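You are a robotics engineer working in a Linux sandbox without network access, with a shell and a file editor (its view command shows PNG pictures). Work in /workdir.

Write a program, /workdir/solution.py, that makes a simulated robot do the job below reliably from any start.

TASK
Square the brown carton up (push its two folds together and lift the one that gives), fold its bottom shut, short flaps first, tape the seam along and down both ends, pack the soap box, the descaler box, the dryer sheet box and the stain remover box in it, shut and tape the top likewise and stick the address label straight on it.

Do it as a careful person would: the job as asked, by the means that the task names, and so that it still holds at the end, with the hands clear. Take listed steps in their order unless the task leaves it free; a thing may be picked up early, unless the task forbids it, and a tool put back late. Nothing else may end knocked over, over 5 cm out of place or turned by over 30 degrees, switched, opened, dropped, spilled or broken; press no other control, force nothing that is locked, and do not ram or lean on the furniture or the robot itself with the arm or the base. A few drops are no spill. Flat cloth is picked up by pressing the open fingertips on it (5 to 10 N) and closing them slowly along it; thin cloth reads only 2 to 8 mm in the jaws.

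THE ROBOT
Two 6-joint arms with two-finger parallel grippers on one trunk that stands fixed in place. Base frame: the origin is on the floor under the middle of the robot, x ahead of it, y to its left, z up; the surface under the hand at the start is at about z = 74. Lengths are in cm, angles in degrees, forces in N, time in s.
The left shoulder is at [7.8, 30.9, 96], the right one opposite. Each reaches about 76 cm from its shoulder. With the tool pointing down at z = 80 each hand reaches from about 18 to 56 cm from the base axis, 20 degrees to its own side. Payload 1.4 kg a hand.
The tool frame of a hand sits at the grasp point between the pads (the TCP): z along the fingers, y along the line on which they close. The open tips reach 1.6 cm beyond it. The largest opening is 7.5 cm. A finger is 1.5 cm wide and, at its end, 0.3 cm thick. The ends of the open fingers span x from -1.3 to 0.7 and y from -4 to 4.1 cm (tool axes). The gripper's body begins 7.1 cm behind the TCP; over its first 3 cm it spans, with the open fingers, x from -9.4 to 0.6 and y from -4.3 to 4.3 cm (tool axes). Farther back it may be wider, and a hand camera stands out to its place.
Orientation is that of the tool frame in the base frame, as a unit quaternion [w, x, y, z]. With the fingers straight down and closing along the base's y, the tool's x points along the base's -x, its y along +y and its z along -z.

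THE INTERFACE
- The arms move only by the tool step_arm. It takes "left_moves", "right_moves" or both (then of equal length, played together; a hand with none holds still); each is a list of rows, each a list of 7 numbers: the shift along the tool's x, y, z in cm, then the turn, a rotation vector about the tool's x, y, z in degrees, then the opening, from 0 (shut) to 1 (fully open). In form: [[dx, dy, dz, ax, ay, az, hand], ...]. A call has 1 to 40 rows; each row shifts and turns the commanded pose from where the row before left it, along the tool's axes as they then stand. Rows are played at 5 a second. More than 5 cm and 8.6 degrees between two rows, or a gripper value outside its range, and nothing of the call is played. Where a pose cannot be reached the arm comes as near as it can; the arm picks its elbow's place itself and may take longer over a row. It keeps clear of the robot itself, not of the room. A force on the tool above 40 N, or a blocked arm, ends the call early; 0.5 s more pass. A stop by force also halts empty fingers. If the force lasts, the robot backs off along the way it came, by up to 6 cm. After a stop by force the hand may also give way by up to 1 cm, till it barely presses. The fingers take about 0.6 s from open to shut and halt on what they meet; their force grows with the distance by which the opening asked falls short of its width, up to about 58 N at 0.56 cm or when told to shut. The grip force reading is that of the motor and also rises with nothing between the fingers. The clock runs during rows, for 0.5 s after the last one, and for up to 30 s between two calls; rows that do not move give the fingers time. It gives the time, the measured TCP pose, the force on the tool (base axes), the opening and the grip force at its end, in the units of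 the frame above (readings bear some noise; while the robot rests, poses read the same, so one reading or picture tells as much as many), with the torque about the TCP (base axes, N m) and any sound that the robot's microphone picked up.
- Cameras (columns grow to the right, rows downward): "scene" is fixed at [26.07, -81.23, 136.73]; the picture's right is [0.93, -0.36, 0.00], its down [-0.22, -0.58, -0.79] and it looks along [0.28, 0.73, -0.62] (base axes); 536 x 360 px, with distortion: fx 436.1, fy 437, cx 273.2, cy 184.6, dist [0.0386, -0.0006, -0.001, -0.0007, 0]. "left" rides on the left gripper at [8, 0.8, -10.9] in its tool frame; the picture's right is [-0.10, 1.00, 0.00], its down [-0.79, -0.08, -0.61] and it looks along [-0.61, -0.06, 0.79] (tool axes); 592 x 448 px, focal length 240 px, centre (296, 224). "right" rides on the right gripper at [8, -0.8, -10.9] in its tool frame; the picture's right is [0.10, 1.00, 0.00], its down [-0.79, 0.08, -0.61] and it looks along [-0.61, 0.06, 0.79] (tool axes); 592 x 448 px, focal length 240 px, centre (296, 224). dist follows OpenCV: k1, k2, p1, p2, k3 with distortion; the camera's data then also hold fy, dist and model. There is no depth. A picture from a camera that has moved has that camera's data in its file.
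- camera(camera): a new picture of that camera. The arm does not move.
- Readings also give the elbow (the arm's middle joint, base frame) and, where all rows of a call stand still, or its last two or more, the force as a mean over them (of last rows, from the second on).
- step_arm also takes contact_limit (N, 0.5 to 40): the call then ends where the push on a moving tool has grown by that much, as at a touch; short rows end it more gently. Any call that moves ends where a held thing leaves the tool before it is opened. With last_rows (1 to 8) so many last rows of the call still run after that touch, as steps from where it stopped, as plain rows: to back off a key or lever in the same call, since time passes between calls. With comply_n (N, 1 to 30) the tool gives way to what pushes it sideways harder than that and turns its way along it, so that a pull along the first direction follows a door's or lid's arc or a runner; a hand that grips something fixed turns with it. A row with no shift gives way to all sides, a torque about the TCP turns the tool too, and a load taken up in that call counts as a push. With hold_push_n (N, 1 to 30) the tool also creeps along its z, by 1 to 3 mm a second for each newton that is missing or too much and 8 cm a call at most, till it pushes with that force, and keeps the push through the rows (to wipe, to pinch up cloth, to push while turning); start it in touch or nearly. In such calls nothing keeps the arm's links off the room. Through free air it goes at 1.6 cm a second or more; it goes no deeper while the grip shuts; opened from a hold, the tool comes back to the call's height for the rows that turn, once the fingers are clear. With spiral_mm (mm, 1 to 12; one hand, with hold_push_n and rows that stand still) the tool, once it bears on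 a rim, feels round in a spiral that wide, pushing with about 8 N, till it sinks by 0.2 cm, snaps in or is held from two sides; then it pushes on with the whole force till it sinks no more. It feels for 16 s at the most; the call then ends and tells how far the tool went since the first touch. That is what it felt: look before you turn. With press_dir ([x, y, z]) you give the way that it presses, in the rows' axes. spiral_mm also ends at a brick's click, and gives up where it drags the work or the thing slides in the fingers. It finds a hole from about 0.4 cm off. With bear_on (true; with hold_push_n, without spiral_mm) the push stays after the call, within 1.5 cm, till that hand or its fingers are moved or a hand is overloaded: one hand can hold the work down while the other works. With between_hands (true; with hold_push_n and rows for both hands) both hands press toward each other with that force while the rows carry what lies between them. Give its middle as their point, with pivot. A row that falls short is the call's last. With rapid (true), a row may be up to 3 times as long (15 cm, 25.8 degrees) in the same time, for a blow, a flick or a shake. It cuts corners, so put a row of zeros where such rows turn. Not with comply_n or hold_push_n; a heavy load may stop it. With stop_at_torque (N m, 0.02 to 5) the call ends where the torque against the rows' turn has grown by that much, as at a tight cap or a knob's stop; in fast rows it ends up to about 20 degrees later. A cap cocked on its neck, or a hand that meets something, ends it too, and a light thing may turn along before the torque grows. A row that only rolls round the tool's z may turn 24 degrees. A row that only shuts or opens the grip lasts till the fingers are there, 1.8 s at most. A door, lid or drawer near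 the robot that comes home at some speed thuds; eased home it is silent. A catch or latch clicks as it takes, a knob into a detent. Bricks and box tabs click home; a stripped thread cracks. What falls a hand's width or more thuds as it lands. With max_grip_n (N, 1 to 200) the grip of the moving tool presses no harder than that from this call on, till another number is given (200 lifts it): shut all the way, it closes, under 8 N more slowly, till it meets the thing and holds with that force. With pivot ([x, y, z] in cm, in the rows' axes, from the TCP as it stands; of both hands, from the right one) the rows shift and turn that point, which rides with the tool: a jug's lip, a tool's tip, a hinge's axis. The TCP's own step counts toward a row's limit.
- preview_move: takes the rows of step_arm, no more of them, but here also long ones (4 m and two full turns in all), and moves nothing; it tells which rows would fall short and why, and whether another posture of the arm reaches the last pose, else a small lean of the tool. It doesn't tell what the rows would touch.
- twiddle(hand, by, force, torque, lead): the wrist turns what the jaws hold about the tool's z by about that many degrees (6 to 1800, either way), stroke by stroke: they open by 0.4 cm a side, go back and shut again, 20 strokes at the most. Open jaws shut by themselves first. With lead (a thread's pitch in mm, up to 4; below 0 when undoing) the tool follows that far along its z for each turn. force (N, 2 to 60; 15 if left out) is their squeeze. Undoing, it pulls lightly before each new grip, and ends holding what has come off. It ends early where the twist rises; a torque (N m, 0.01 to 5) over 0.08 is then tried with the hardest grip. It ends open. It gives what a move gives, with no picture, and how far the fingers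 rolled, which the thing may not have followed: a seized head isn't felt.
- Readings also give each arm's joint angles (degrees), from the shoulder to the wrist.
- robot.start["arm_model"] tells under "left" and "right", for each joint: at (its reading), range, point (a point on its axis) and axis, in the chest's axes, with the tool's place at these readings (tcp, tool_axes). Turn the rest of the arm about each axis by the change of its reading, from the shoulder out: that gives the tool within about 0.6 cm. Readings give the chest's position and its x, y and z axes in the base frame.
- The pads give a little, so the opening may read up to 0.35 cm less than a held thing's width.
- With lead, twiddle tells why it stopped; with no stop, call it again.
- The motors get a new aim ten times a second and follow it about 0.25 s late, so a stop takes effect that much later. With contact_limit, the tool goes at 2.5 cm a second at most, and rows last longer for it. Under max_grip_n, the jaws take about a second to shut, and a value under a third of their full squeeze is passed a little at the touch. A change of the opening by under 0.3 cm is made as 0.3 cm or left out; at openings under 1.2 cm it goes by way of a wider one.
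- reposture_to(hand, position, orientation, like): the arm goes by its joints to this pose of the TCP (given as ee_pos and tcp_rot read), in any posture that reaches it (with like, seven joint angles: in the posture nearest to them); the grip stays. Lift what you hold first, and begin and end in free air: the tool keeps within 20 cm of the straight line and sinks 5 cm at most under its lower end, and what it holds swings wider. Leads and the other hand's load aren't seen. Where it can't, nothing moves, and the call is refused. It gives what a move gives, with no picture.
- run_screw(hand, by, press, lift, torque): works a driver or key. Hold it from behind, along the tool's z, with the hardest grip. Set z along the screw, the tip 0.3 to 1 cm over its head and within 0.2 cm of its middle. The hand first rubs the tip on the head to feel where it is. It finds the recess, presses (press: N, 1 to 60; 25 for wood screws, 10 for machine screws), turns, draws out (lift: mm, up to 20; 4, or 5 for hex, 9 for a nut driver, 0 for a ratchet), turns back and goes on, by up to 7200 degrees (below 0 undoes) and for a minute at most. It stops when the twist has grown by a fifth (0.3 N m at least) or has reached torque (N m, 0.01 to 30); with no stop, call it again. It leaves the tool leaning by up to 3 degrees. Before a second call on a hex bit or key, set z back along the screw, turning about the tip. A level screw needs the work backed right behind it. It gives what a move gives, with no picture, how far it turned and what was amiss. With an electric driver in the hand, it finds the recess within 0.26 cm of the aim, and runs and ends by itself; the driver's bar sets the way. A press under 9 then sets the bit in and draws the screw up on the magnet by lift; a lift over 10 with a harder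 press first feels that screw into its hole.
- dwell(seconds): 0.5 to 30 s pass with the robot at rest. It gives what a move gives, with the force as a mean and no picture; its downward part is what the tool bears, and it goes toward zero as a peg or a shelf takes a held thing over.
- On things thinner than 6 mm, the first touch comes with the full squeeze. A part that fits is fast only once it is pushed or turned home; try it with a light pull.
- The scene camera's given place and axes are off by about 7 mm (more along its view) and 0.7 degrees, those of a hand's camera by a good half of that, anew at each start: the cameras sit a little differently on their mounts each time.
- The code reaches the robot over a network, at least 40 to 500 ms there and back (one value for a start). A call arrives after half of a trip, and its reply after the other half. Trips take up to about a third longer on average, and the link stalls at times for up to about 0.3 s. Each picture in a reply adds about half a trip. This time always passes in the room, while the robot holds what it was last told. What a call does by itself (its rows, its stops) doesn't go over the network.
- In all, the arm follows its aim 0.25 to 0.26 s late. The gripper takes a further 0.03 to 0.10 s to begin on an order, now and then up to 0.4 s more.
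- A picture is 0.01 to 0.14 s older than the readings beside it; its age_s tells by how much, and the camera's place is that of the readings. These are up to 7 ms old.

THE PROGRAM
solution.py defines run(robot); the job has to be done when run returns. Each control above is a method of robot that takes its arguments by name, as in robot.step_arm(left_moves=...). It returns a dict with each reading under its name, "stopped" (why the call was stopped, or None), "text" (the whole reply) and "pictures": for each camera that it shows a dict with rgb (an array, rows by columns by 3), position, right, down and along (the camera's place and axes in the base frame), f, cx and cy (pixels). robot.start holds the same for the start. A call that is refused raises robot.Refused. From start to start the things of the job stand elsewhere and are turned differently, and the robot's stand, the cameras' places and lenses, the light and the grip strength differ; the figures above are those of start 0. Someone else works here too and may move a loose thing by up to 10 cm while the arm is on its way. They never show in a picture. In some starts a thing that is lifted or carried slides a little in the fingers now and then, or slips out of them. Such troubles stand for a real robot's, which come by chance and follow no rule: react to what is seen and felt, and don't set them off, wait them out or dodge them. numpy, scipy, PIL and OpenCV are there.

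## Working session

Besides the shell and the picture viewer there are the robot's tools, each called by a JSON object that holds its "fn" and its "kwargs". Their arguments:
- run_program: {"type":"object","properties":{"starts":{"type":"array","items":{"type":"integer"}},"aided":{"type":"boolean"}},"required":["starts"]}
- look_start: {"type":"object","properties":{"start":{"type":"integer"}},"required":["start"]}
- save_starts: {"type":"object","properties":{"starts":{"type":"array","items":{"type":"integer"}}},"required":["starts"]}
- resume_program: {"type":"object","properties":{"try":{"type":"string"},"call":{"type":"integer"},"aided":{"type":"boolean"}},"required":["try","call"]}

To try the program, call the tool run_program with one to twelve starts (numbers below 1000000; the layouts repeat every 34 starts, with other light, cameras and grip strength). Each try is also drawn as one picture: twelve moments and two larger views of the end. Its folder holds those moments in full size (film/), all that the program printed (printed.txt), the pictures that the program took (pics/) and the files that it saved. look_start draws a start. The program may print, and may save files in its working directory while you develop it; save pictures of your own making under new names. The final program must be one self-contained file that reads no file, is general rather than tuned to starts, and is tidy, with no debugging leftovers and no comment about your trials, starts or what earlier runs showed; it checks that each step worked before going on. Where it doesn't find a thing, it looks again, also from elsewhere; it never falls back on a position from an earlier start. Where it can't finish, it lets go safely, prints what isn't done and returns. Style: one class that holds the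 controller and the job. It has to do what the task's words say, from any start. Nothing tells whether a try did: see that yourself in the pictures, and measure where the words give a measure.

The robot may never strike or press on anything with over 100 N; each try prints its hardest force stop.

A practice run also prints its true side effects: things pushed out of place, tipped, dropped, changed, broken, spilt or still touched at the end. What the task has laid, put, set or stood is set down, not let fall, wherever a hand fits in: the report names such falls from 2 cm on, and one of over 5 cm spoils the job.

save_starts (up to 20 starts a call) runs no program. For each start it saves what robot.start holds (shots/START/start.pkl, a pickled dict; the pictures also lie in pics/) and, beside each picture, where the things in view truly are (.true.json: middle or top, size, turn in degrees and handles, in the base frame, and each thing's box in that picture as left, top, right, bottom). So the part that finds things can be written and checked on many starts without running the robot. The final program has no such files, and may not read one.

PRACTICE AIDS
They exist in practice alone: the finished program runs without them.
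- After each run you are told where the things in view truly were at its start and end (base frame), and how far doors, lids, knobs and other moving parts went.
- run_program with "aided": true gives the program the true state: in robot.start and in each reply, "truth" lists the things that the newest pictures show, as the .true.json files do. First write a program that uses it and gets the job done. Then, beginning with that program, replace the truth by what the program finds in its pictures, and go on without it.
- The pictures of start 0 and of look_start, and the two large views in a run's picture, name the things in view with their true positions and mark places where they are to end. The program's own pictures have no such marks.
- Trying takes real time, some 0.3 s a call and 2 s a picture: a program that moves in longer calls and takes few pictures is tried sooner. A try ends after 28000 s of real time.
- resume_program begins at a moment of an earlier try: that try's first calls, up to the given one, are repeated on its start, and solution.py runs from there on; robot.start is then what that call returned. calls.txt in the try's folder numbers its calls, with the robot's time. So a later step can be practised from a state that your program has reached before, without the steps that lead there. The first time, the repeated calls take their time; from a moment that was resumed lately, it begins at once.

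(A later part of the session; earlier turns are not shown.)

```bash
cd /workdir; ls; wc -l src/*.py dev/*.py; cat solution.py
```

```text
dev
pics
runs
shots
solution.py
src
start0
tmp
tools_mont.py
   126 src/a_base.py
    29 src/b_things.py
   141 src/c_control.py
   679 src/e_job.py
     3 dev/build.py
   189 dev/ctl.py
    23 dev/ctl0.py
    19 dev/dry.py
    22 dev/exp_flaps.py
    40 dev/exp_tape1.py
    25 dev/exp_tape2.py
    26 dev/exp_tape3.py
    33 dev/fast.py
    42 dev/fitcol.py
    26 dev/flipkin.py
    35 dev/hand.py
   175 dev/harness.py
   975 dev/job.py
    62 dev/kin.py
    28 dev/layouts.py
     5 dev/mock.py
    18 dev/mont.py
    21 dev/rollerlog.py
    37 dev/tapekin.py
    47 dev/viz.py
  2826 total
import sys; sys.path.insert(0,'/workdir/dev')
from harness import *
def run(robot):
    p=Dev(robot,'/workdir/runs/067_start3/pinch_far_flap.pkl'); p.pictures=True
    p.travel(RIGHT,vec(25,-25,100),down(10,10))
    p.see_carton()
    stages(p,['pinch_far_flap','see_carton','fold_flaps','turn_for_taping','tape_seam'])
```

```bash
cd /workdir; cat src/a_base.py src/b_things.py
```

```text
"""Set up a flat carton, tape its bottom, pack four boxes, tape its top and label it.

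Lengths are in cm, angles in degrees and forces in N, all in the base frame.
"""
import re

import cv2
import numpy as np
from scipy.optimize import least_squares
from scipy.spatial.transform import Rotation

X, Y, Z = np.eye(3)
ZERO = np.zeros(3)
LEFT, RIGHT = 'left', 'right'
OTHER = {LEFT: RIGHT, RIGHT: LEFT}
TABLE = 74.0


def vec(*values):
    return np.array(values, float)


def norm(v):
    return np.linalg.norm(v, axis=-1)


def sin(deg):
    return np.sin(np.radians(deg))


def cos(deg):
    return np.cos(np.radians(deg))


def heading(v):
    return np.degrees(np.arctan2(v[1], v[0]))


def wrap(deg, period=360):
    return (deg + period / 2) % period - period / 2


def spin(rotvec):
    return cv2.Rodrigues(np.radians(np.asarray(rotvec, float)))[0]


def rot(axis, deg):
    return spin(axis * deg)


def turn_between(a, b):
    """Rotation vector from a to b, in the axes of a."""
    return np.degrees(Rotation.from_matrix(a.T @ b).as_rotvec())


def down(yaw=0, tilt=0, roll=0):
    """Tool pointing down, tilted towards the heading yaw; without roll the camera is behind."""
    return rot(Z, yaw) @ rot(Y, 180 - tilt) @ rot(Z, roll)


# The arms. Joints: yaw, shoulder, elbow, wrist pitch, wrist swing, roll.
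MOUNT = {LEFT: vec(6, 30, 96), RIGHT: vec(6, -30, 96)}
UPPER_ARM, FOREARM, ELBOW_OFFSET, WRIST = 26.4, 24.5, 6.0, 7.4
FLANGE = vec(4.4, 0, 16.62)
LOWEST, HIGHEST = vec(-148, -88, 25, -88, -88, -118), vec(148, 118, 175, 88, 88, 118)
STIFFNESS = vec(80, 80, 80, 10, 10, 10) * 100  # N cm per radian
TIP = vec(-0.3, 0, 1.6)
FINGER_BALLS = vec((-0.3, 0.2, 0.7, 1), (-0.9, 0.5, -1.5, 1.5), (-1.8, 0.9, -4, 2.3))
HAND_BALLS = vec((-2, 2.2, -8.3, 2.7), (-2, -2.2, -8.3, 2.7), (-7, 2.2, -8.3, 2.7), (-7, -2.2, -8.3, 2.7),
                 (-4.4, 0, -12.5, 3.5), (-4.4, 0, -16.6, 4), (1, 0, -11.6, 1.6), (4.5, 0, -11.6, 1.6),
                 (8.6, 0, -11.7, 2.4))
LINK_RADII = vec(4, 3.2, 4, 3.3, 3.3, 3.5, 4.5, 4, 4)
TRUNK = [(vec(0, 0, 88.3), np.eye(3), vec(15.3, 40, 1.2))] + [(p - 3 * Z, np.eye(3), vec(5, 5, 4.5)) for p in MOUNT.values()]


def forward(hand, joints):
    """TCP position, tool axes and points along the links, for one posture or many."""
    q = np.moveaxis(np.asarray(joints, float), -1, 0)

    def ray(a):
        return np.stack([sin(a) * cos(q[0]), sin(a) * sin(q[0]), cos(a) + 0 * q[0]], -1)

    fore, pitch = q[1] + q[2], q[1] + q[2] + q[3]
    shoulder = MOUNT[hand] + 2 * ray(90)
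    elbow = shoulder + UPPER_ARM * ray(q[1])
    wrist = elbow + FOREARM * ray(fore) + ELBOW_OFFSET * ray(fore - 90)
    axes = (Rotation.from_euler('ZYX', np.stack([q[0], pitch, q[4]], -1), degrees=True)
            * Rotation.from_rotvec(q[5][..., None] * Z, degrees=True)).as_matrix()
    links = ([wrist + 3.7 * ray(pitch), wrist + WRIST * ray(pitch) + 5.3 * ray(pitch - 90)]
             + [wrist - d * ray(fore) for d in (0, 7, 14, 21)]
             + [shoulder + t * (elbow - shoulder) for t in (1, 0.7, 0.4)])
    return wrist + WRIST * ray(pitch) + axes @ FLANGE, axes, np.stack(links, -2)


def inverse(hand, tcp, axes):
    """Joint angles for a TCP pose, and how far they stay inside their limits."""
    w = tcp - axes @ FLANGE - MOUNT[hand]
    yaw = heading(w)
    m = rot(Z, -yaw) @ axes
    pitch = (heading((m[2, 2], m[0, 2])) + 90) % 360 - 90
    out, up = np.hypot(w[0], w[1]) - 2 - WRIST * sin(pitch), w[2] - WRIST * cos(pitch)
    span, lower = np.hypot(out, up), np.hypot(FOREARM, ELBOW_OFFSET)
    bend = np.degrees(np.arccos(np.clip((span**2 - UPPER_ARM**2 - lower**2) / (2 * UPPER_ARM * lower), -1, 1)))
    shoulder = heading((up, out)) - heading((UPPER_ARM + lower * cos(bend), lower * sin(bend)))
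    elbow = bend + heading((FOREARM, ELBOW_OFFSET))
    q = vec(yaw, shoulder, elbow, pitch - shoulder - elbow,
            -np.degrees(np.arcsin(np.clip(m[1, 2], -1, 1))), heading((m[1, 1], m[1, 0])))
    return q, min((q - LOWEST).min(), (HIGHEST - q).min()) - 5 * max(0, span - UPPER_ARM - lower)


def pushing(hand, p, axes, force, moment=ZERO, point=TIP, max_lag=30):
    """Aim at which the soft arm, with its point held at p, exerts this force and moment (N cm)."""
    q = inverse(hand, p - axes @ point, axes)[0]
    tcp, r, _ = forward(hand, np.vstack([q, q + np.degrees(1e-4) * np.eye(6)]))
    at = tcp + r @ point
    torque = ((at[1:] - at[0]) @ force + Rotation.from_matrix(r[1:] @ r[0].T).as_rotvec() @ moment) / 1e-4
    lag = np.degrees(torque / STIFFNESS)
    tcp, r, _ = forward(hand, q + lag * min(1, max_lag / max(np.abs(lag).max(), 1e-6)))
    return tcp + r @ point, r


def box_distance(points, box):
    centre, axes, half = box
    d = np.abs((points - centre) @ axes) - half
    return norm(np.maximum(d, 0)) + np.minimum(d.max(-1), 0)


# The carton: u along its long side, v along its short side, w along the tube.
HALF_LONG, HALF_SHORT, HALF_HIGH, FLAP = 10.65, 7.6, 5.05, 7.4
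SHORT_HINGE, LID = 4.7, 0.6  # short flaps' hinges above the middle; shut flaps' top above those hinges
OPEN, SHUT = (0, 0, 0, 0), (90, 90, 90, 90)  # flap angles: left, right, far, near
FOLD_YAW, TAPE_YAW = 90, 128

BOXES = {'soap box': vec(8.2, 5.0, 3.2), 'descaler box': vec(8.0, 4.8, 4.2),
         'dryer sheet box': vec(8.5, 5.2, 3.6), 'stain remover box': vec(7.5, 4.0, 3.6)}

# The tape gun, from a point on its handle: x towards the head, z up while it lies.
ROLLER, ROLL, GUN_MIDDLE, GUN_MASS_CENTRE = vec(23.5, -3.3, 0), vec(13.2, 2.55, 0), vec(9.4, 1.75, 0), vec(12, 1, 0)
GUN_WEIGHT, GUN_HEIGHT = 4.5, 2.9
GUN_BALLS = vec((-5, 0, 0, 2), (-1, 0, 0, 2), (6, 0, 0, 2), (*ROLL, 5.8), (19, -1, 0, 3), (*ROLLER, 2.7))
GUN_GRIP = (vec(5.5, 0, -2), down(0, 20, 180))
GUN_TURNING_GRIP = (vec(4, 0, -2), down(0, 35))

LABEL = vec(7.6, 11.4, 0.1)
LABEL_HEIGHT = 7.5


def working_gun(yaw, lean):
    """Axes of the gun standing on its roller, its handle leaning towards the heading yaw."""
    return rot(Z, yaw) @ rot(Y, lean) @ np.column_stack([-Z, -X, Y])



PARKED = {LEFT: (vec(25, 48, 98), down(35, 10)), RIGHT: (vec(22, -55, 99), down(-55, 15))}
BOX_GRIP, FLOOR = 25, 0.8
```

```bash
cd /workdir; cat src/c_control.py
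```

```text
class Packer:
    def __init__(self, robot):
        self.robot = robot
        self.reading = robot.start
        self.aim = {hand: (*self.pose(hand), 1.0) for hand in OTHER}
        self.load = {hand: np.zeros((0, 4)) for hand in OTHER}  # balls round what a hand holds
        self.obstacles = {}
        self.sizes = dict(BOXES)  # length, width and height as the boxes lie
        self.sounds = ''
        self.random = np.random.default_rng(0)

    # ------------------------------------------------------------------ moving

    def pose(self, hand):
        w, x, y, z = self.reading[hand + '_tcp_rot']
        return vec(*self.reading[hand + '_ee_pos']), Rotation.from_quat([x, y, z, w]).as_matrix()

    def tip(self, hand, point=TIP):
        tcp, axes = self.pose(hand)
        return tcp + axes @ point

    def gap(self, hand):
        return self.reading[hand + '_finger_gap']

    def force(self, hand):
        return vec(*self.reading[hand + '_force'])

    def play(self, paths, **options):
        """Play lists of (tcp, axes, opening), one entry a row. False if the robot ended early."""
        for first in range(0, len(next(iter(paths.values()))), 40):
            poses = {hand: [self.aim[hand]] + path[first:first + 40] for hand, path in paths.items()}
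            rows = {hand + '_moves': [np.r_[a[1].T @ (b[0] - a[0]), turn_between(a[1], b[1]), np.clip(b[2], 0, 1)].tolist()
                                      for a, b in zip(way, way[1:])] for hand, way in poses.items()}
            self.reading = self.robot.step_arm(**rows, **options)
            self.sounds += ' ' + str(self.reading.get('heard', ''))
            ended = re.search(r'(?:stopped in|as far as the arm can:) row (\d+)', self.reading['text'])
            for hand, way in poses.items():
                self.aim[hand] = way[min(int(ended[1]), len(way) - 1) if ended else -1]
            if self.reading['stopped']:
                for hand in OTHER:
                    self.aim[hand] = (*self.pose(hand), self.aim[hand][2])
            if ended or self.reading['stopped']:
                return False
        return True

    def move(self, left=None, right=None, step=3, turn=7, wait=0, point=TIP, **options):
        """Straight moves through waypoints (place of the point, axes, opening); None keeps a part."""
        ways = {hand: way if isinstance(way, list) else [way]
                for hand, way in ((LEFT, left), (RIGHT, right)) if way is not None}
        paths = {hand: [] for hand in ways}
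        last = {hand: (self.aim[hand][0] + self.aim[hand][1] @ point, *self.aim[hand][1:]) for hand in ways}
        for index in range(max(map(len, ways.values()))):
            goal = {hand: [old if new is None else new
                           for new, old in zip((*way[min(index, len(way) - 1)], None, None), last[hand])]
                    for hand, way in ways.items()}
            turns = {hand: turn_between(last[hand][1], goal[hand][1]) for hand in ways}
            count = max(max(norm(goal[hand][0] - last[hand][0]) / step, norm(turns[hand]) / turn, 1) for hand in ways)
            for hand in ways:
                (p0, r0, g0), (p1, _, g1) = last[hand], goal[hand]
                for t in np.linspace(0, 1, int(np.ceil(count - 1e-6)) + 1)[1:]:
                    axes = r0 @ spin(turns[hand] * t)
                    paths[hand].append((p0 + (p1 - p0) * t - axes @ point, axes, g0 + (g1 - g0) * t))
            last = goal
        return self.play({hand: path + path[-1:] * wait for hand, path in paths.items()}, **options)

    def grip(self, hand, opening, **options):
        return self.move(**{hand: (None, None, opening)}, wait=2, **options)

    def balls(self, hand, joints, opening):
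        """Centres and radii of balls that cover the arm, the hand and its load."""
        fingers = FINGER_BALLS + vec(0, 3.75 * opening, 0, 0)
        tool = np.vstack([fingers, fingers * vec(1, -1, 1, 1), HAND_BALLS, self.load[hand]])
        tcp, axes, links = forward(hand, joints)
        centres = tcp[..., None, :] + tool[:, :3] @ np.swapaxes(axes, -1, -2)
        return np.concatenate([centres, links], -2), np.r_[tool[:, 3], LINK_RADII]

    def joints(self, hand):
        return inverse(hand, *self.aim[hand][:2])[0]

    def clearance(self, hand, joints, opening, ignore=()):
        """Distance of the arm in these postures from everything known."""
        centres, radii = self.balls(hand, joints, opening)
        room = np.full(centres.shape[:-1], 20.0)
        if 'arm' not in ignore:
            other, other_radii = self.balls(OTHER[hand], self.joints(OTHER[hand]), self.aim[OTHER[hand]][2])
            flat = centres.reshape(-1, 3)
            squares = (flat**2).sum(1)[:, None] + (other**2).sum(1) - 2 * flat @ other.T
            room = (np.sqrt(np.maximum(squares, 0)) - other_radii).min(1).reshape(room.shape) - 1.5
        if 'table' not in ignore:
            room = np.minimum(room, centres[..., 2] - TABLE)
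        for box in TRUNK + [box for name, box in self.obstacles.items() if name not in ignore]:
            room = np.minimum(room, box_distance(centres, box))
        return (room - radii).min(-1)

    def route(self, hand, goal, opening):
        """Joint corners of a short way to the goal posture that keeps clear of things, or None."""
        start = self.joints(hand)
        weight = vec(1, 1, 1, 0.5, 0.4, 0.25)
        allowed = min(1.5, self.clearance(hand, np.array([start, goal]), opening).min() - 0.4)

        def rate(vias):
            ends = np.broadcast_to([start, goal], (len(vias), 2, 6))
            corners = np.concatenate([ends[:, :1], vias, ends[:, 1:]], 1)
            legs = np.diff(corners, axis=1)
            lengths = norm(legs * weight)
            samples = corners[:, :-1, None] + legs[:, :, None] * np.linspace(0, 1, 13)[1:, None]
            room = self.clearance(hand, samples.reshape(-1, 6), opening).reshape(samples.shape[:3])
            nearness = (np.maximum(3.5 - room, 0).mean(2) * lengths).sum(1)
            worst = room.min((1, 2))
            return lengths.sum(1) + 3 * nearness + 150 * np.maximum(allowed - worst, 0), worst

        best = start + (goal - start) * vec(0.25, 0.5, 0.75)[:, None]
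        (cost,), (worst,) = rate(best[None])
        for attempt in range(24):
            if worst > 3 or (attempt >= 8 and worst >= allowed):
                break
            spread = (20, 14, 10, 7, 5, 12, 4, 3)[attempt % 8] / weight
            noise = self.random.normal(size=(50, 3, 6)) * 0.5 + self.random.normal(size=(50, 1, 6)) * 0.7
            vias = np.clip(best + noise * spread * self.random.random((50, 3, 1)), LOWEST + 5, HIGHEST - 5)
            costs, worsts = rate(vias)
            i = costs.argmin()
            if costs[i] < cost:
                best, cost, worst = vias[i], costs[i], worsts[i]
        return np.vstack([start, best, goal]) if worst >= allowed else None

    def travel(self, hand, p, axes, opening=None, point=TIP, speed=1.0):
        """Go through free air to a pose, round whatever is in the way."""
        opening = self.aim[hand][2] if opening is None else opening
        goal, margin = inverse(hand, p - axes @ point, axes)
        corners = self.route(hand, goal, max(opening, self.aim[hand][2])) if margin > 0 else None
        if corners is None:
            raise RuntimeError(f'the {hand} arm has no clear way to {np.round(p)}')
        fine = np.vstack([corners[0]] + [np.linspace(a, b, 40)[1:] for a, b in zip(corners, corners[1:])])
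        tcp, r, _ = forward(hand, fine)
        turned = np.degrees(Rotation.from_matrix(np.swapaxes(r[:-1], 1, 2) @ r[1:]).magnitude())
        rows = np.r_[0, np.cumsum(np.maximum(norm(np.diff(tcp, axis=0)) / 4.2, turned / 7.8) / speed + 1e-6)]
        picks = np.linspace(0, rows[-1], int(rows[-1]) + 2)[1:]
        tcp, r, _ = forward(hand, np.column_stack([np.interp(picks, rows, joint) for joint in fine.T]))
        if not self.play({hand: [(*pose, opening) for pose in zip(tcp, r)]}):
            raise RuntimeError(f'the {hand} arm was stopped on its way')
```

```bash
cd /workdir; sed -n 1,340p src/e_job.py
```

```text
    # ------------------------------------------------------------------ the carton's state

    def set_carton(self, centre=None, axes=None, skew=None, upper=None, lower=None):
        """Note the carton's pose, its skew from square and the flap angles at its two ends."""
        for name, value in (('centre', centre), ('axes', axes), ('skew', skew), ('upper', upper), ('lower', lower)):
            if value is not None:
                setattr(self, name, value)
        high, low = (HALF_HIGH + 0.3 + FLAP * max(0, cos(min(flaps))) for flaps in (self.upper, self.lower))
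        half = vec(HALF_LONG + 0.2 + HALF_SHORT * abs(sin(self.skew)), HALF_SHORT * cos(self.skew) + 0.3, (high + low) / 2)
        self.obstacles['carton'] = (self.centre + self.axes[:, 2] * (high - low) / 2, self.axes, half)

    def at(self, u, v, w):
        """A point of the carton, measured from the middle between the upper short flaps' hinges."""
        return self.centre + self.axes @ vec(u, v, w + SHORT_HINGE)

    def choose(self, hand, options, poses, ignore=(), room=1.5):
        """Of the (cost, option) pairs, the best one whose poses (tip, axes, opening) are in reach and clear."""
        best, best_cost = None, np.inf
        for cost, option in sorted(options, key=lambda pair: pair[0]):
            trouble = 0
            for p, axes, opening in poses(option):
                q, margin = inverse(hand, p - axes @ TIP, axes)
                gap = self.clearance(hand, q, opening, ignore) if margin > 2 else -np.inf
                trouble = max(trouble, 0.015 * max(0, 18 - margin)**2 + 3 * max(0, room - gap)**2)
                if cost + trouble >= best_cost:
                    break
            else:
                best, best_cost = option, cost + trouble
        self.chosen_cost = best_cost
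        return best

    # ------------------------------------------------------------------ squaring up

    def square_up(self):
        for spread in (1.45, 1.0, 1.9, 0.6, 1.45, 2.3):
            if self.open_tube(spread):
                return
            self.find_flat_carton()
        raise RuntimeError('the folds did not give')

    def open_tube(self, spread):
        """Push the folds together, lift the right one and bend the creases past square."""
        frame = rot(Z, heading(self.axes[:, 0]) - 90)
        left_fold = vec(*self.centre[:2], TABLE) + 18 * frame[:, 1]

        def place(x, y, z):
            return left_fold + frame @ vec(x, y, z)

        options = [(0.1 * abs(x) + 0.04 * abs(tilt - 35) + 0.05 * abs(ahead), (x, frame @ rot(X, -tilt) @ down(0, ahead)))
                   for x in (0, -1.5, 1.5, -3, 3) for tilt in (35, 28, 42) for ahead in (0, 10, -10)]
        choice = self.choose(LEFT, options, lambda o: [(place(o[0], y, 0.3), o[1], 0) for y in (0, 1.5)], ('carton', 'table'))
        if choice is None:
            raise RuntimeError('the left fold is out of reach')
        x, left_axes = choice
        right_axes = frame @ rot(X, 25) @ down()
        corner = TIP + (spread / 2 + 0.3) * Y
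        seam = (spread + 0.6) * sin(25)

        def left(y, force=ZERO):
            return pushing(LEFT, place(x, y, 0.2), left_axes, frame @ force - 3 * Z)

        def right(y, z, force):
            return pushing(RIGHT, place(x / 2, y, z), right_axes, frame @ force, point=corner)

        def both(lefts, rights, **options):
            rights = [(p + r @ (TIP - corner), r) for p, r in rights]
            return self.move(left=lefts, right=rights, **options)

        self.travel(LEFT, place(x, 1.5, 6), left_axes, 0)
        self.travel(RIGHT, place(x / 2, -37.7, 6), right_axes, spread / 7.5, corner)
        both([(place(x, 1.5, 1.2), left_axes), left(1.5)], [right(-37.7, seam + 1, ZERO), right(-37.7, seam, -3 * Z)], step=1)
        both([left(0.2, -3 * Y)], [right(-36, seam, 3 * Y - 2 * Z)], step=0.5, wait=2)
        contact = frame.T @ (self.tip(RIGHT, corner) - left_fold)
        start = frame.T @ (self.tip(LEFT) - left_fold)
        span = norm(contact - start)
        if not 35 < span < 37.6:
            self.leave_folds()
            return False

        def arc(angle, force, radius=15):
            p = contact + vec(0, 15 - radius * cos(angle), radius * sin(angle) - 15 * sin(2))
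            return p[1], p[2], force * (start - p) * vec(0, 1, 1) / norm(start - p)

        steps = [(2, 12), (2, 27), (6, 27), (12, 27), (20, 22), (32, 15)]
        for part in (steps[:2], steps[2:4], steps[4:]):
            both([left(start[1], -(force - 2) * Y) for _, force in part], [right(*arc(*s)) for s in part], step=1, wait=2)
        if norm(self.tip(RIGHT, corner) - self.tip(LEFT)) > span - 0.6:
            both([left(start[1], -5 * Y)], [right(*arc(2, 5))], step=1)
            self.leave_folds()
            return False
        steps = [(45, 8), (60, 4), (75, 2), (90, 1), (105, 1), (118, 1)]
        both([left(start[1], -force * Y) for _, force in steps], [right(*arc(a, f, 14.5)) for a, f in steps], step=1.2, wait=1)
        self.move(left=[(place(x, 5, 6), left_axes), (place(x, 15, 15), left_axes)])
        both(None, [right(*arc(a, 0, 14)[:2], -3 * Z) for a in (126, 134, 140)], step=1, wait=10)
        both(None, [right(*arc(a, 0, 14.8)) for a in range(130, 59, -10)], step=1.5)
        self.set_carton(place(0, -11.5, HALF_SHORT + 0.15), skew=10)
        self.see_carton()
        return True

    def leave_folds(self):
        outward = self.axes[:, 0]
        self.move(left=[(self.tip(LEFT) + outward, None), (self.tip(LEFT) + outward + 8 * Z, None)],
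                  right=[(self.tip(RIGHT) - outward, None), (self.tip(RIGHT) - outward + 8 * Z, None)], step=1.5)

    def bring_to_work_spot(self):
        """Slide the lying tube, held low between the fingertips, to the free part of the table."""
        yaw, centre = heading(self.axes[:, 0]), vec(*self.centre[:2], TABLE)
        centre = centre + self.axes[:, 0] * HALF_SHORT * sin(self.skew)
        goal = vec(self.spot[0] + 1, self.spot[1], TABLE)

        def holds(t, out, force):
            frame = rot(Z, yaw + (FOLD_YAW - yaw) * t)
            middle = centre + (goal - centre) * t + 1.5 * Z
            tools = {LEFT: (1, frame @ rot(Y, 38) @ down(-90)), RIGHT: (-1, frame @ rot(Y, -48) @ down(-90))}
            return {hand: (*pushing(hand, middle + frame @ X * side * (HALF_LONG + 0.3 + out) + Z * out, axes,
                                    -frame @ X * side * force), 0) for hand, (side, axes) in tools.items()}

        def go(*states, **options):
            way = [holds(*state) for state in states]
            self.move(**{hand: [w[hand] for w in way] for hand in OTHER}, **options)

        for hand, (p, axes, _) in holds(0, 5, 0).items():
            self.travel(hand, p, axes, 0)
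        go((0, 1.5, 0), (0, 0, 0), (0, 0, 5), step=1, wait=1)
        go(*[(t, 0, 5) for t in (0.25, 0.5, 0.75, 1)], step=1.5, turn=4, wait=1)
        go((1, 0, 0), (1, 1.5, 0), (1, 6, 0), step=1.5)
        axes = rot(Z, FOLD_YAW) @ rot(X, -90)
        self.set_carton(goal - axes[:, 0] * HALF_SHORT * sin(self.skew) + Z * (self.centre[2] - TABLE), axes)
        self.see_carton()

    def stand_up(self):
        """Lift the lying tube by its upper bottom flap and stand it on its other end."""
        frame = rot(Z, heading(self.axes[:, 0]) - 90)
        reach = HALF_HIGH + FLAP
        pivot = vec(*self.centre[:2], TABLE) + frame @ vec(reach, -5 - HALF_SHORT * sin(self.skew), 0)
        edge = vec(-2 * reach, 0, 2 * HALF_SHORT * cos(self.skew) - 0.2)

        def tool(pitch):
            return frame @ rot(Y, pitch - 90) @ down(90, 33)

        def scoop(pitch):
            opening = 1 - pitch / 50
            return (pivot + frame @ (rot(Y, pitch) @ edge + rot(Y, 45) @ vec(3.7, 0, 3.75 * opening)), tool(45), opening)

        first = scoop(0)[0] - 1.2 * Z
        self.travel(LEFT, self.at(24, -8, 0), down(-70, 50), 1)
        self.travel(RIGHT, first - 8 * tool(45)[:, 2] + Z, tool(45), 1)
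        self.move(right=[(first - 6 * tool(45)[:, 2], None), (first, None)], step=1.5)
        self.move(right=[scoop(pitch) for pitch in range(5, 46, 5)], step=2, wait=1)
        self.grip(RIGHT, 0)
        if not 0.15 < self.gap(RIGHT) < 0.6:
            raise RuntimeError('the flap was missed')
        held = scoop(45)[0]
        end = vec(self.spot[0] + HALF_SHORT, self.spot[1] - 5, TABLE + 2 * reach - 3.7)
        self.move(right=[(held + vec(-3, 0, 2), tool(53)), (end + vec(-2, 0, 3.5), tool(75)),
                         (end + 1.5 * Z, down(FOLD_YAW, 33))], step=1.5, turn=4, wait=1)
        self.move(right=(end, None), step=1, wait=1)
        self.set_carton(vec(*self.spot, TABLE + reach) + Y * HALF_SHORT * sin(self.skew), rot(Z, FOLD_YAW))
        self.see_carton()

    # ------------------------------------------------------------------ folding

    def fold(self, hand, hinge, inward, tool, end, hold, force=2.5, ease=9.5):
        """Push a flap over with the fingertips, following it round, while the other hand holds the carton.

        tool(angle) gives the hand's axes and its place along the hinge, hold(angle) the other hand's
        place, axes and moment. Easing off now and then lets a flap that rubs square the tube.
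        """
        other, along, radius, pad = OTHER[hand], np.cross(Z, inward), 5.9, 0.5
        angle = eased = stalls = radial_fix = side_fix = 0
        hold_fix = ZERO

        def ray(a):
            return inward * sin(a) + Z * cos(a)

        def aim(a, push):
            p = hinge + ray(a) * radius - ray(a + 90) * pad + along * side
            goal, r = pushing(hand, p, axes, push, max_lag=9)
            return p, (goal + ray(a) * radial_fix + along * side_fix, r, 0)

        while angle < end - 4:
            target = min(end, angle + (10 if angle < 30 else 18))
            axes, side = tool(target)
            push = force * ray((angle + target) / 2 + 90)
            p, goal = aim(target, push)
            held, held_axes, moment = hold(target)
            reaction = -push * vec(1, 1, 0)
            p_other, r_other = pushing(other, held, held_axes, reaction - 2 * Z, np.cross(p - held, reaction) + moment)
            ways = {hand: goal, other: (p_other + hold_fix, r_other, 0)}
            if not self.move(**ways, step=1.2, turn=5, wait=1):
                force -= 3
            drift = (self.tip(other) - held) * vec(1, 1, 0)
            hold_fix = hold_fix - 0.6 * drift
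            d = self.tip(hand) - hinge - drift
            found_radius = np.sqrt(max(1, (d @ inward)**2 + d[2]**2 - pad**2))
            found = heading((d[2], d @ inward)) + heading((found_radius, pad))
            force = np.clip(force + 2 * np.radians(target - found) * radius, 0, 12)
            radial_fix = np.clip(radial_fix + 0.6 * (radius - found_radius), -1.5, 1.5)
            side_fix += 0.5 * (side - d @ along)
            self.trace(f'fold t{target:.0f} a{found:.0f} r{found_radius:.1f} f{force:.1f}')
            stalls = stalls + 1 if found < angle + 3 else 0
            angle = max(found, 0)
            if stalls >= 6:
                return False
            if force > ease and angle > max(30, eased + 8):
                eased, force = angle, force - 2
                self.move(**{**ways, hand: aim(angle, 2 * inward)[1]}, step=2, wait=2)
        return True

    def far_flap_grip(self, angle, u=7.3):
        """Where the left hand pinches the far flap, near its left end."""
        flap = self.axes @ rot(X, -angle)
        return self.at(0, -7.5, 0.35) + flap @ vec(u, -0.15, 4), flap @ down(180, 75)

    def far_flap_angle(self):
        normal = self.axes.T @ self.pose(LEFT)[1][:, 1]
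        return wrap(-heading(normal[1:]), 180)

    def fold_flaps(self):
        """Fold the short flaps, then crease the long ones over them. The right hand holds the far flap."""
        if self.skew:
            self.set_carton(self.centre + self.axes @ vec(-sin(self.skew), 1 - cos(self.skew), 0) * HALF_SHORT)
        g, at = self.axes, self.at
        u, v = g[:, 0], g[:, 1]
        held = (self.aim[RIGHT][0] + self.aim[RIGHT][1] @ TIP, self.aim[RIGHT][1], ZERO)

        def left_tool(a):
            return g @ down(200, np.interp(a, (25, 70), (52, 33))), np.interp(a, (58, 90), (5.5, 3.2))

        self.travel(LEFT, at(18, -4, 7), left_tool(0)[0], 0)
        self.move(left=pushing(LEFT, at(11.3 + 2 * sin(self.skew), -5.5, 5.9), left_tool(0)[0], -u), step=1.2, wait=1)
        if not self.fold(LEFT, at(HALF_LONG, 0, 0), -u, left_tool, 125, lambda a: held):
            raise RuntimeError('the left flap stuck')
        self.move(left=[(at(7, 1, 3), left_tool(0)[0]), (at(15, 0, 7), None)], right=held[:2])
        self.set_carton(skew=0, upper=(69, 0, 0, 0))

        self.move(left=[(*self.far_flap_grip(0, 15), 0.6), self.far_flap_grip(0)], wait=1)
        self.move(left=(None, None, 0), right=(None, None, 0.5), wait=3)
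        if not 0.15 < self.gap(LEFT) < 0.6:
            raise RuntimeError('the far flap was missed')

        def right_tool(a):
            return (g @ down(np.interp(a, (40, 80), (-30, -8)), np.interp(a, (25, 70), (50, 36))),
                    np.interp(a, (40, 90), (-3, 0.6)))

        self.move(right=[(held[0] + 2 * Z - u, g @ down(-15, 30)), (held[0] + 5 * Z - 3 * u, g @ down(-35, 35)),
                         (at(-14, -4, 8.5), g @ down(-35, 50), 0), (at(-11.8, -3, 5.9), None)])
        if not self.fold(RIGHT, at(-HALF_LONG, 0, 0), u, right_tool, 112, lambda a: (*self.far_flap_grip(0), ZERO)):
            raise RuntimeError('the right flap stuck')

        def roll(angle, moment):
            return pushing(LEFT, *self.far_flap_grip(angle), -4 * Z, -u * moment)

        def press(along, height, force=0):
            return pushing(RIGHT, at(along, 0.6, height), g @ down(-8, 36), -force * Z)

        def near_tool(a):
            return g @ down(-75, np.interp(a, (30, 80), (50, 35))), 0

        def giving_way(a):
            angle = np.interp(a, (35, 65), (64, 42))
            return (*self.far_flap_grip(angle), -u * (angle - 35))

        # The far flap, tipped a little, keeps one short flap down while the other is pressed.
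        end = -1
        for attempt in range(5):
            self.move(left=roll(47 if attempt else 20, 42), step=1, turn=4, wait=1)
            self.trace(f'tipped {self.far_flap_angle():.0f}')
            if self.far_flap_angle() > 36 and self.gap(LEFT) < 0.6:
                break
            if attempt:
                self.move(left=roll(22, 42), step=1, turn=4)
            self.move(right=[press(5.2 * end, 3.5), press(-5.2 * end, 3.5), press(-5.2 * end, -0.5, 6)], step=2, wait=1)
            end = -end
        else:
            raise RuntimeError('the far flap stuck')
        self.move(right=[press(5.2 * end, 3), (at(0, 2, 9), g @ down(-30, 40))], step=2)
        self.move(left=roll(64, 42), right=[(at(1, 10, 10), near_tool(0)[0]), (at(2, 9, 6.7), None)], turn=4)
        if not self.fold(RIGHT, at(2, 7.5, 0.35), -v, near_tool, 88, giving_way, force=4, ease=20):
            raise RuntimeError('the near flap stuck')
        self.move(left=self.far_flap_grip(36), right=[(at(2, 2, 2), near_tool(90)[0]), (at(0, 5, 6), None), (at(-3, 8, 9), None)])
        self.set_carton(upper=(86, 86, 36, 44))

    def turn_for_taping(self):
        """Turn the carton by its far flap, so that each hand has its own side of the seam."""
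        self.travel(RIGHT, vec(self.spot[0] - 6, self.spot[1] - 20, 99), down(20, 35), 1)
        start, yaw = self.centre, heading(self.axes[:, 0])
        goal = vec(self.spot[0] + 1, self.spot[1], start[2])
        way = []
        for t in (0.25, 0.5, 0.75, 1):
            self.set_carton(start + (goal - start) * t, rot(Z, yaw + (TAPE_YAW - yaw) * t))
            way.append(self.far_flap_grip(36))
        self.move(left=way, step=1.5, turn=4, wait=2)
        self.grip(LEFT, 0.4)
        self.move(left=[self.far_flap_grip(36, 14), (self.at(18, -6, 8), None)])
        self.see_carton()

    # ------------------------------------------------------------------ taping

    def set_gun(self, origin, yaw):
        self.gun = (vec(*origin[:2], TABLE + GUN_HEIGHT), yaw)
        self.obstacles['gun'] = (self.gun[0] + rot(Z, yaw) @ GUN_MIDDLE, rot(Z, yaw), vec(15.5, 6.5, GUN_HEIGHT))

    def gun_grasp(self, grip):
        frame = rot(Z, self.gun[1])
        return self.gun[0] + frame @ grip[0], frame @ grip[1]

    def grasp_gun(self, grip):
        p, axes = self.gun_grasp(grip)
        self.travel(RIGHT, p - 10 * axes[:, 2], axes, 1)
        self.see_gun()
        p, axes = self.gun_grasp(grip)
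        self.move(right=[(p - 6 * axes[:, 2], axes), (p, None)], step=1.5, wait=1)
        self.grip(RIGHT, 0)
        if not 1.7 < self.gap(RIGHT) < 2.7:
            raise RuntimeError('the tape gun was missed')

    def release_gun(self):
        self.grip(RIGHT, 1)
        self.move(right=(self.tip(RIGHT) - 10 * self.aim[RIGHT][1][:, 2], None))

    def turn_gun(self, origin, yaw):
        """Slide the gun, lying on the table, to this pose."""
        self.grasp_gun(GUN_TURNING_GRIP)
        start, start_yaw = self.gun
        middles = [o + rot(Z, a) @ GUN_MIDDLE for o, a in (self.gun, (origin, yaw))]
        way = []
        for t in (0, 1 / 3, 2 / 3, 1):
            a = start_yaw + (yaw - start_yaw) * t
            self.set_gun(middles[0] + (middles[1] - middles[0]) * t - rot(Z, a) @ GUN_MIDDLE, a)
            p, axes = self.gun_grasp(GUN_TURNING_GRIP)
            way.append(pushing(RIGHT, p + 0.2 * Z, axes, 3 * Z, rot(Z, a) @ (-20 * Y)))
        self.move(right=way + [self.gun_grasp(GUN_TURNING_GRIP)], step=1, turn=4, wait=1)
        self.release_gun()

    def gun_aim(self, roller, gun_axes, force=ZERO, borne=1):
        """Aim for the roller of the held gun; the hand bears this share of its weight."""
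        axes = gun_axes @ self.held_gun.T
        weight = Z * GUN_WEIGHT * borne
```

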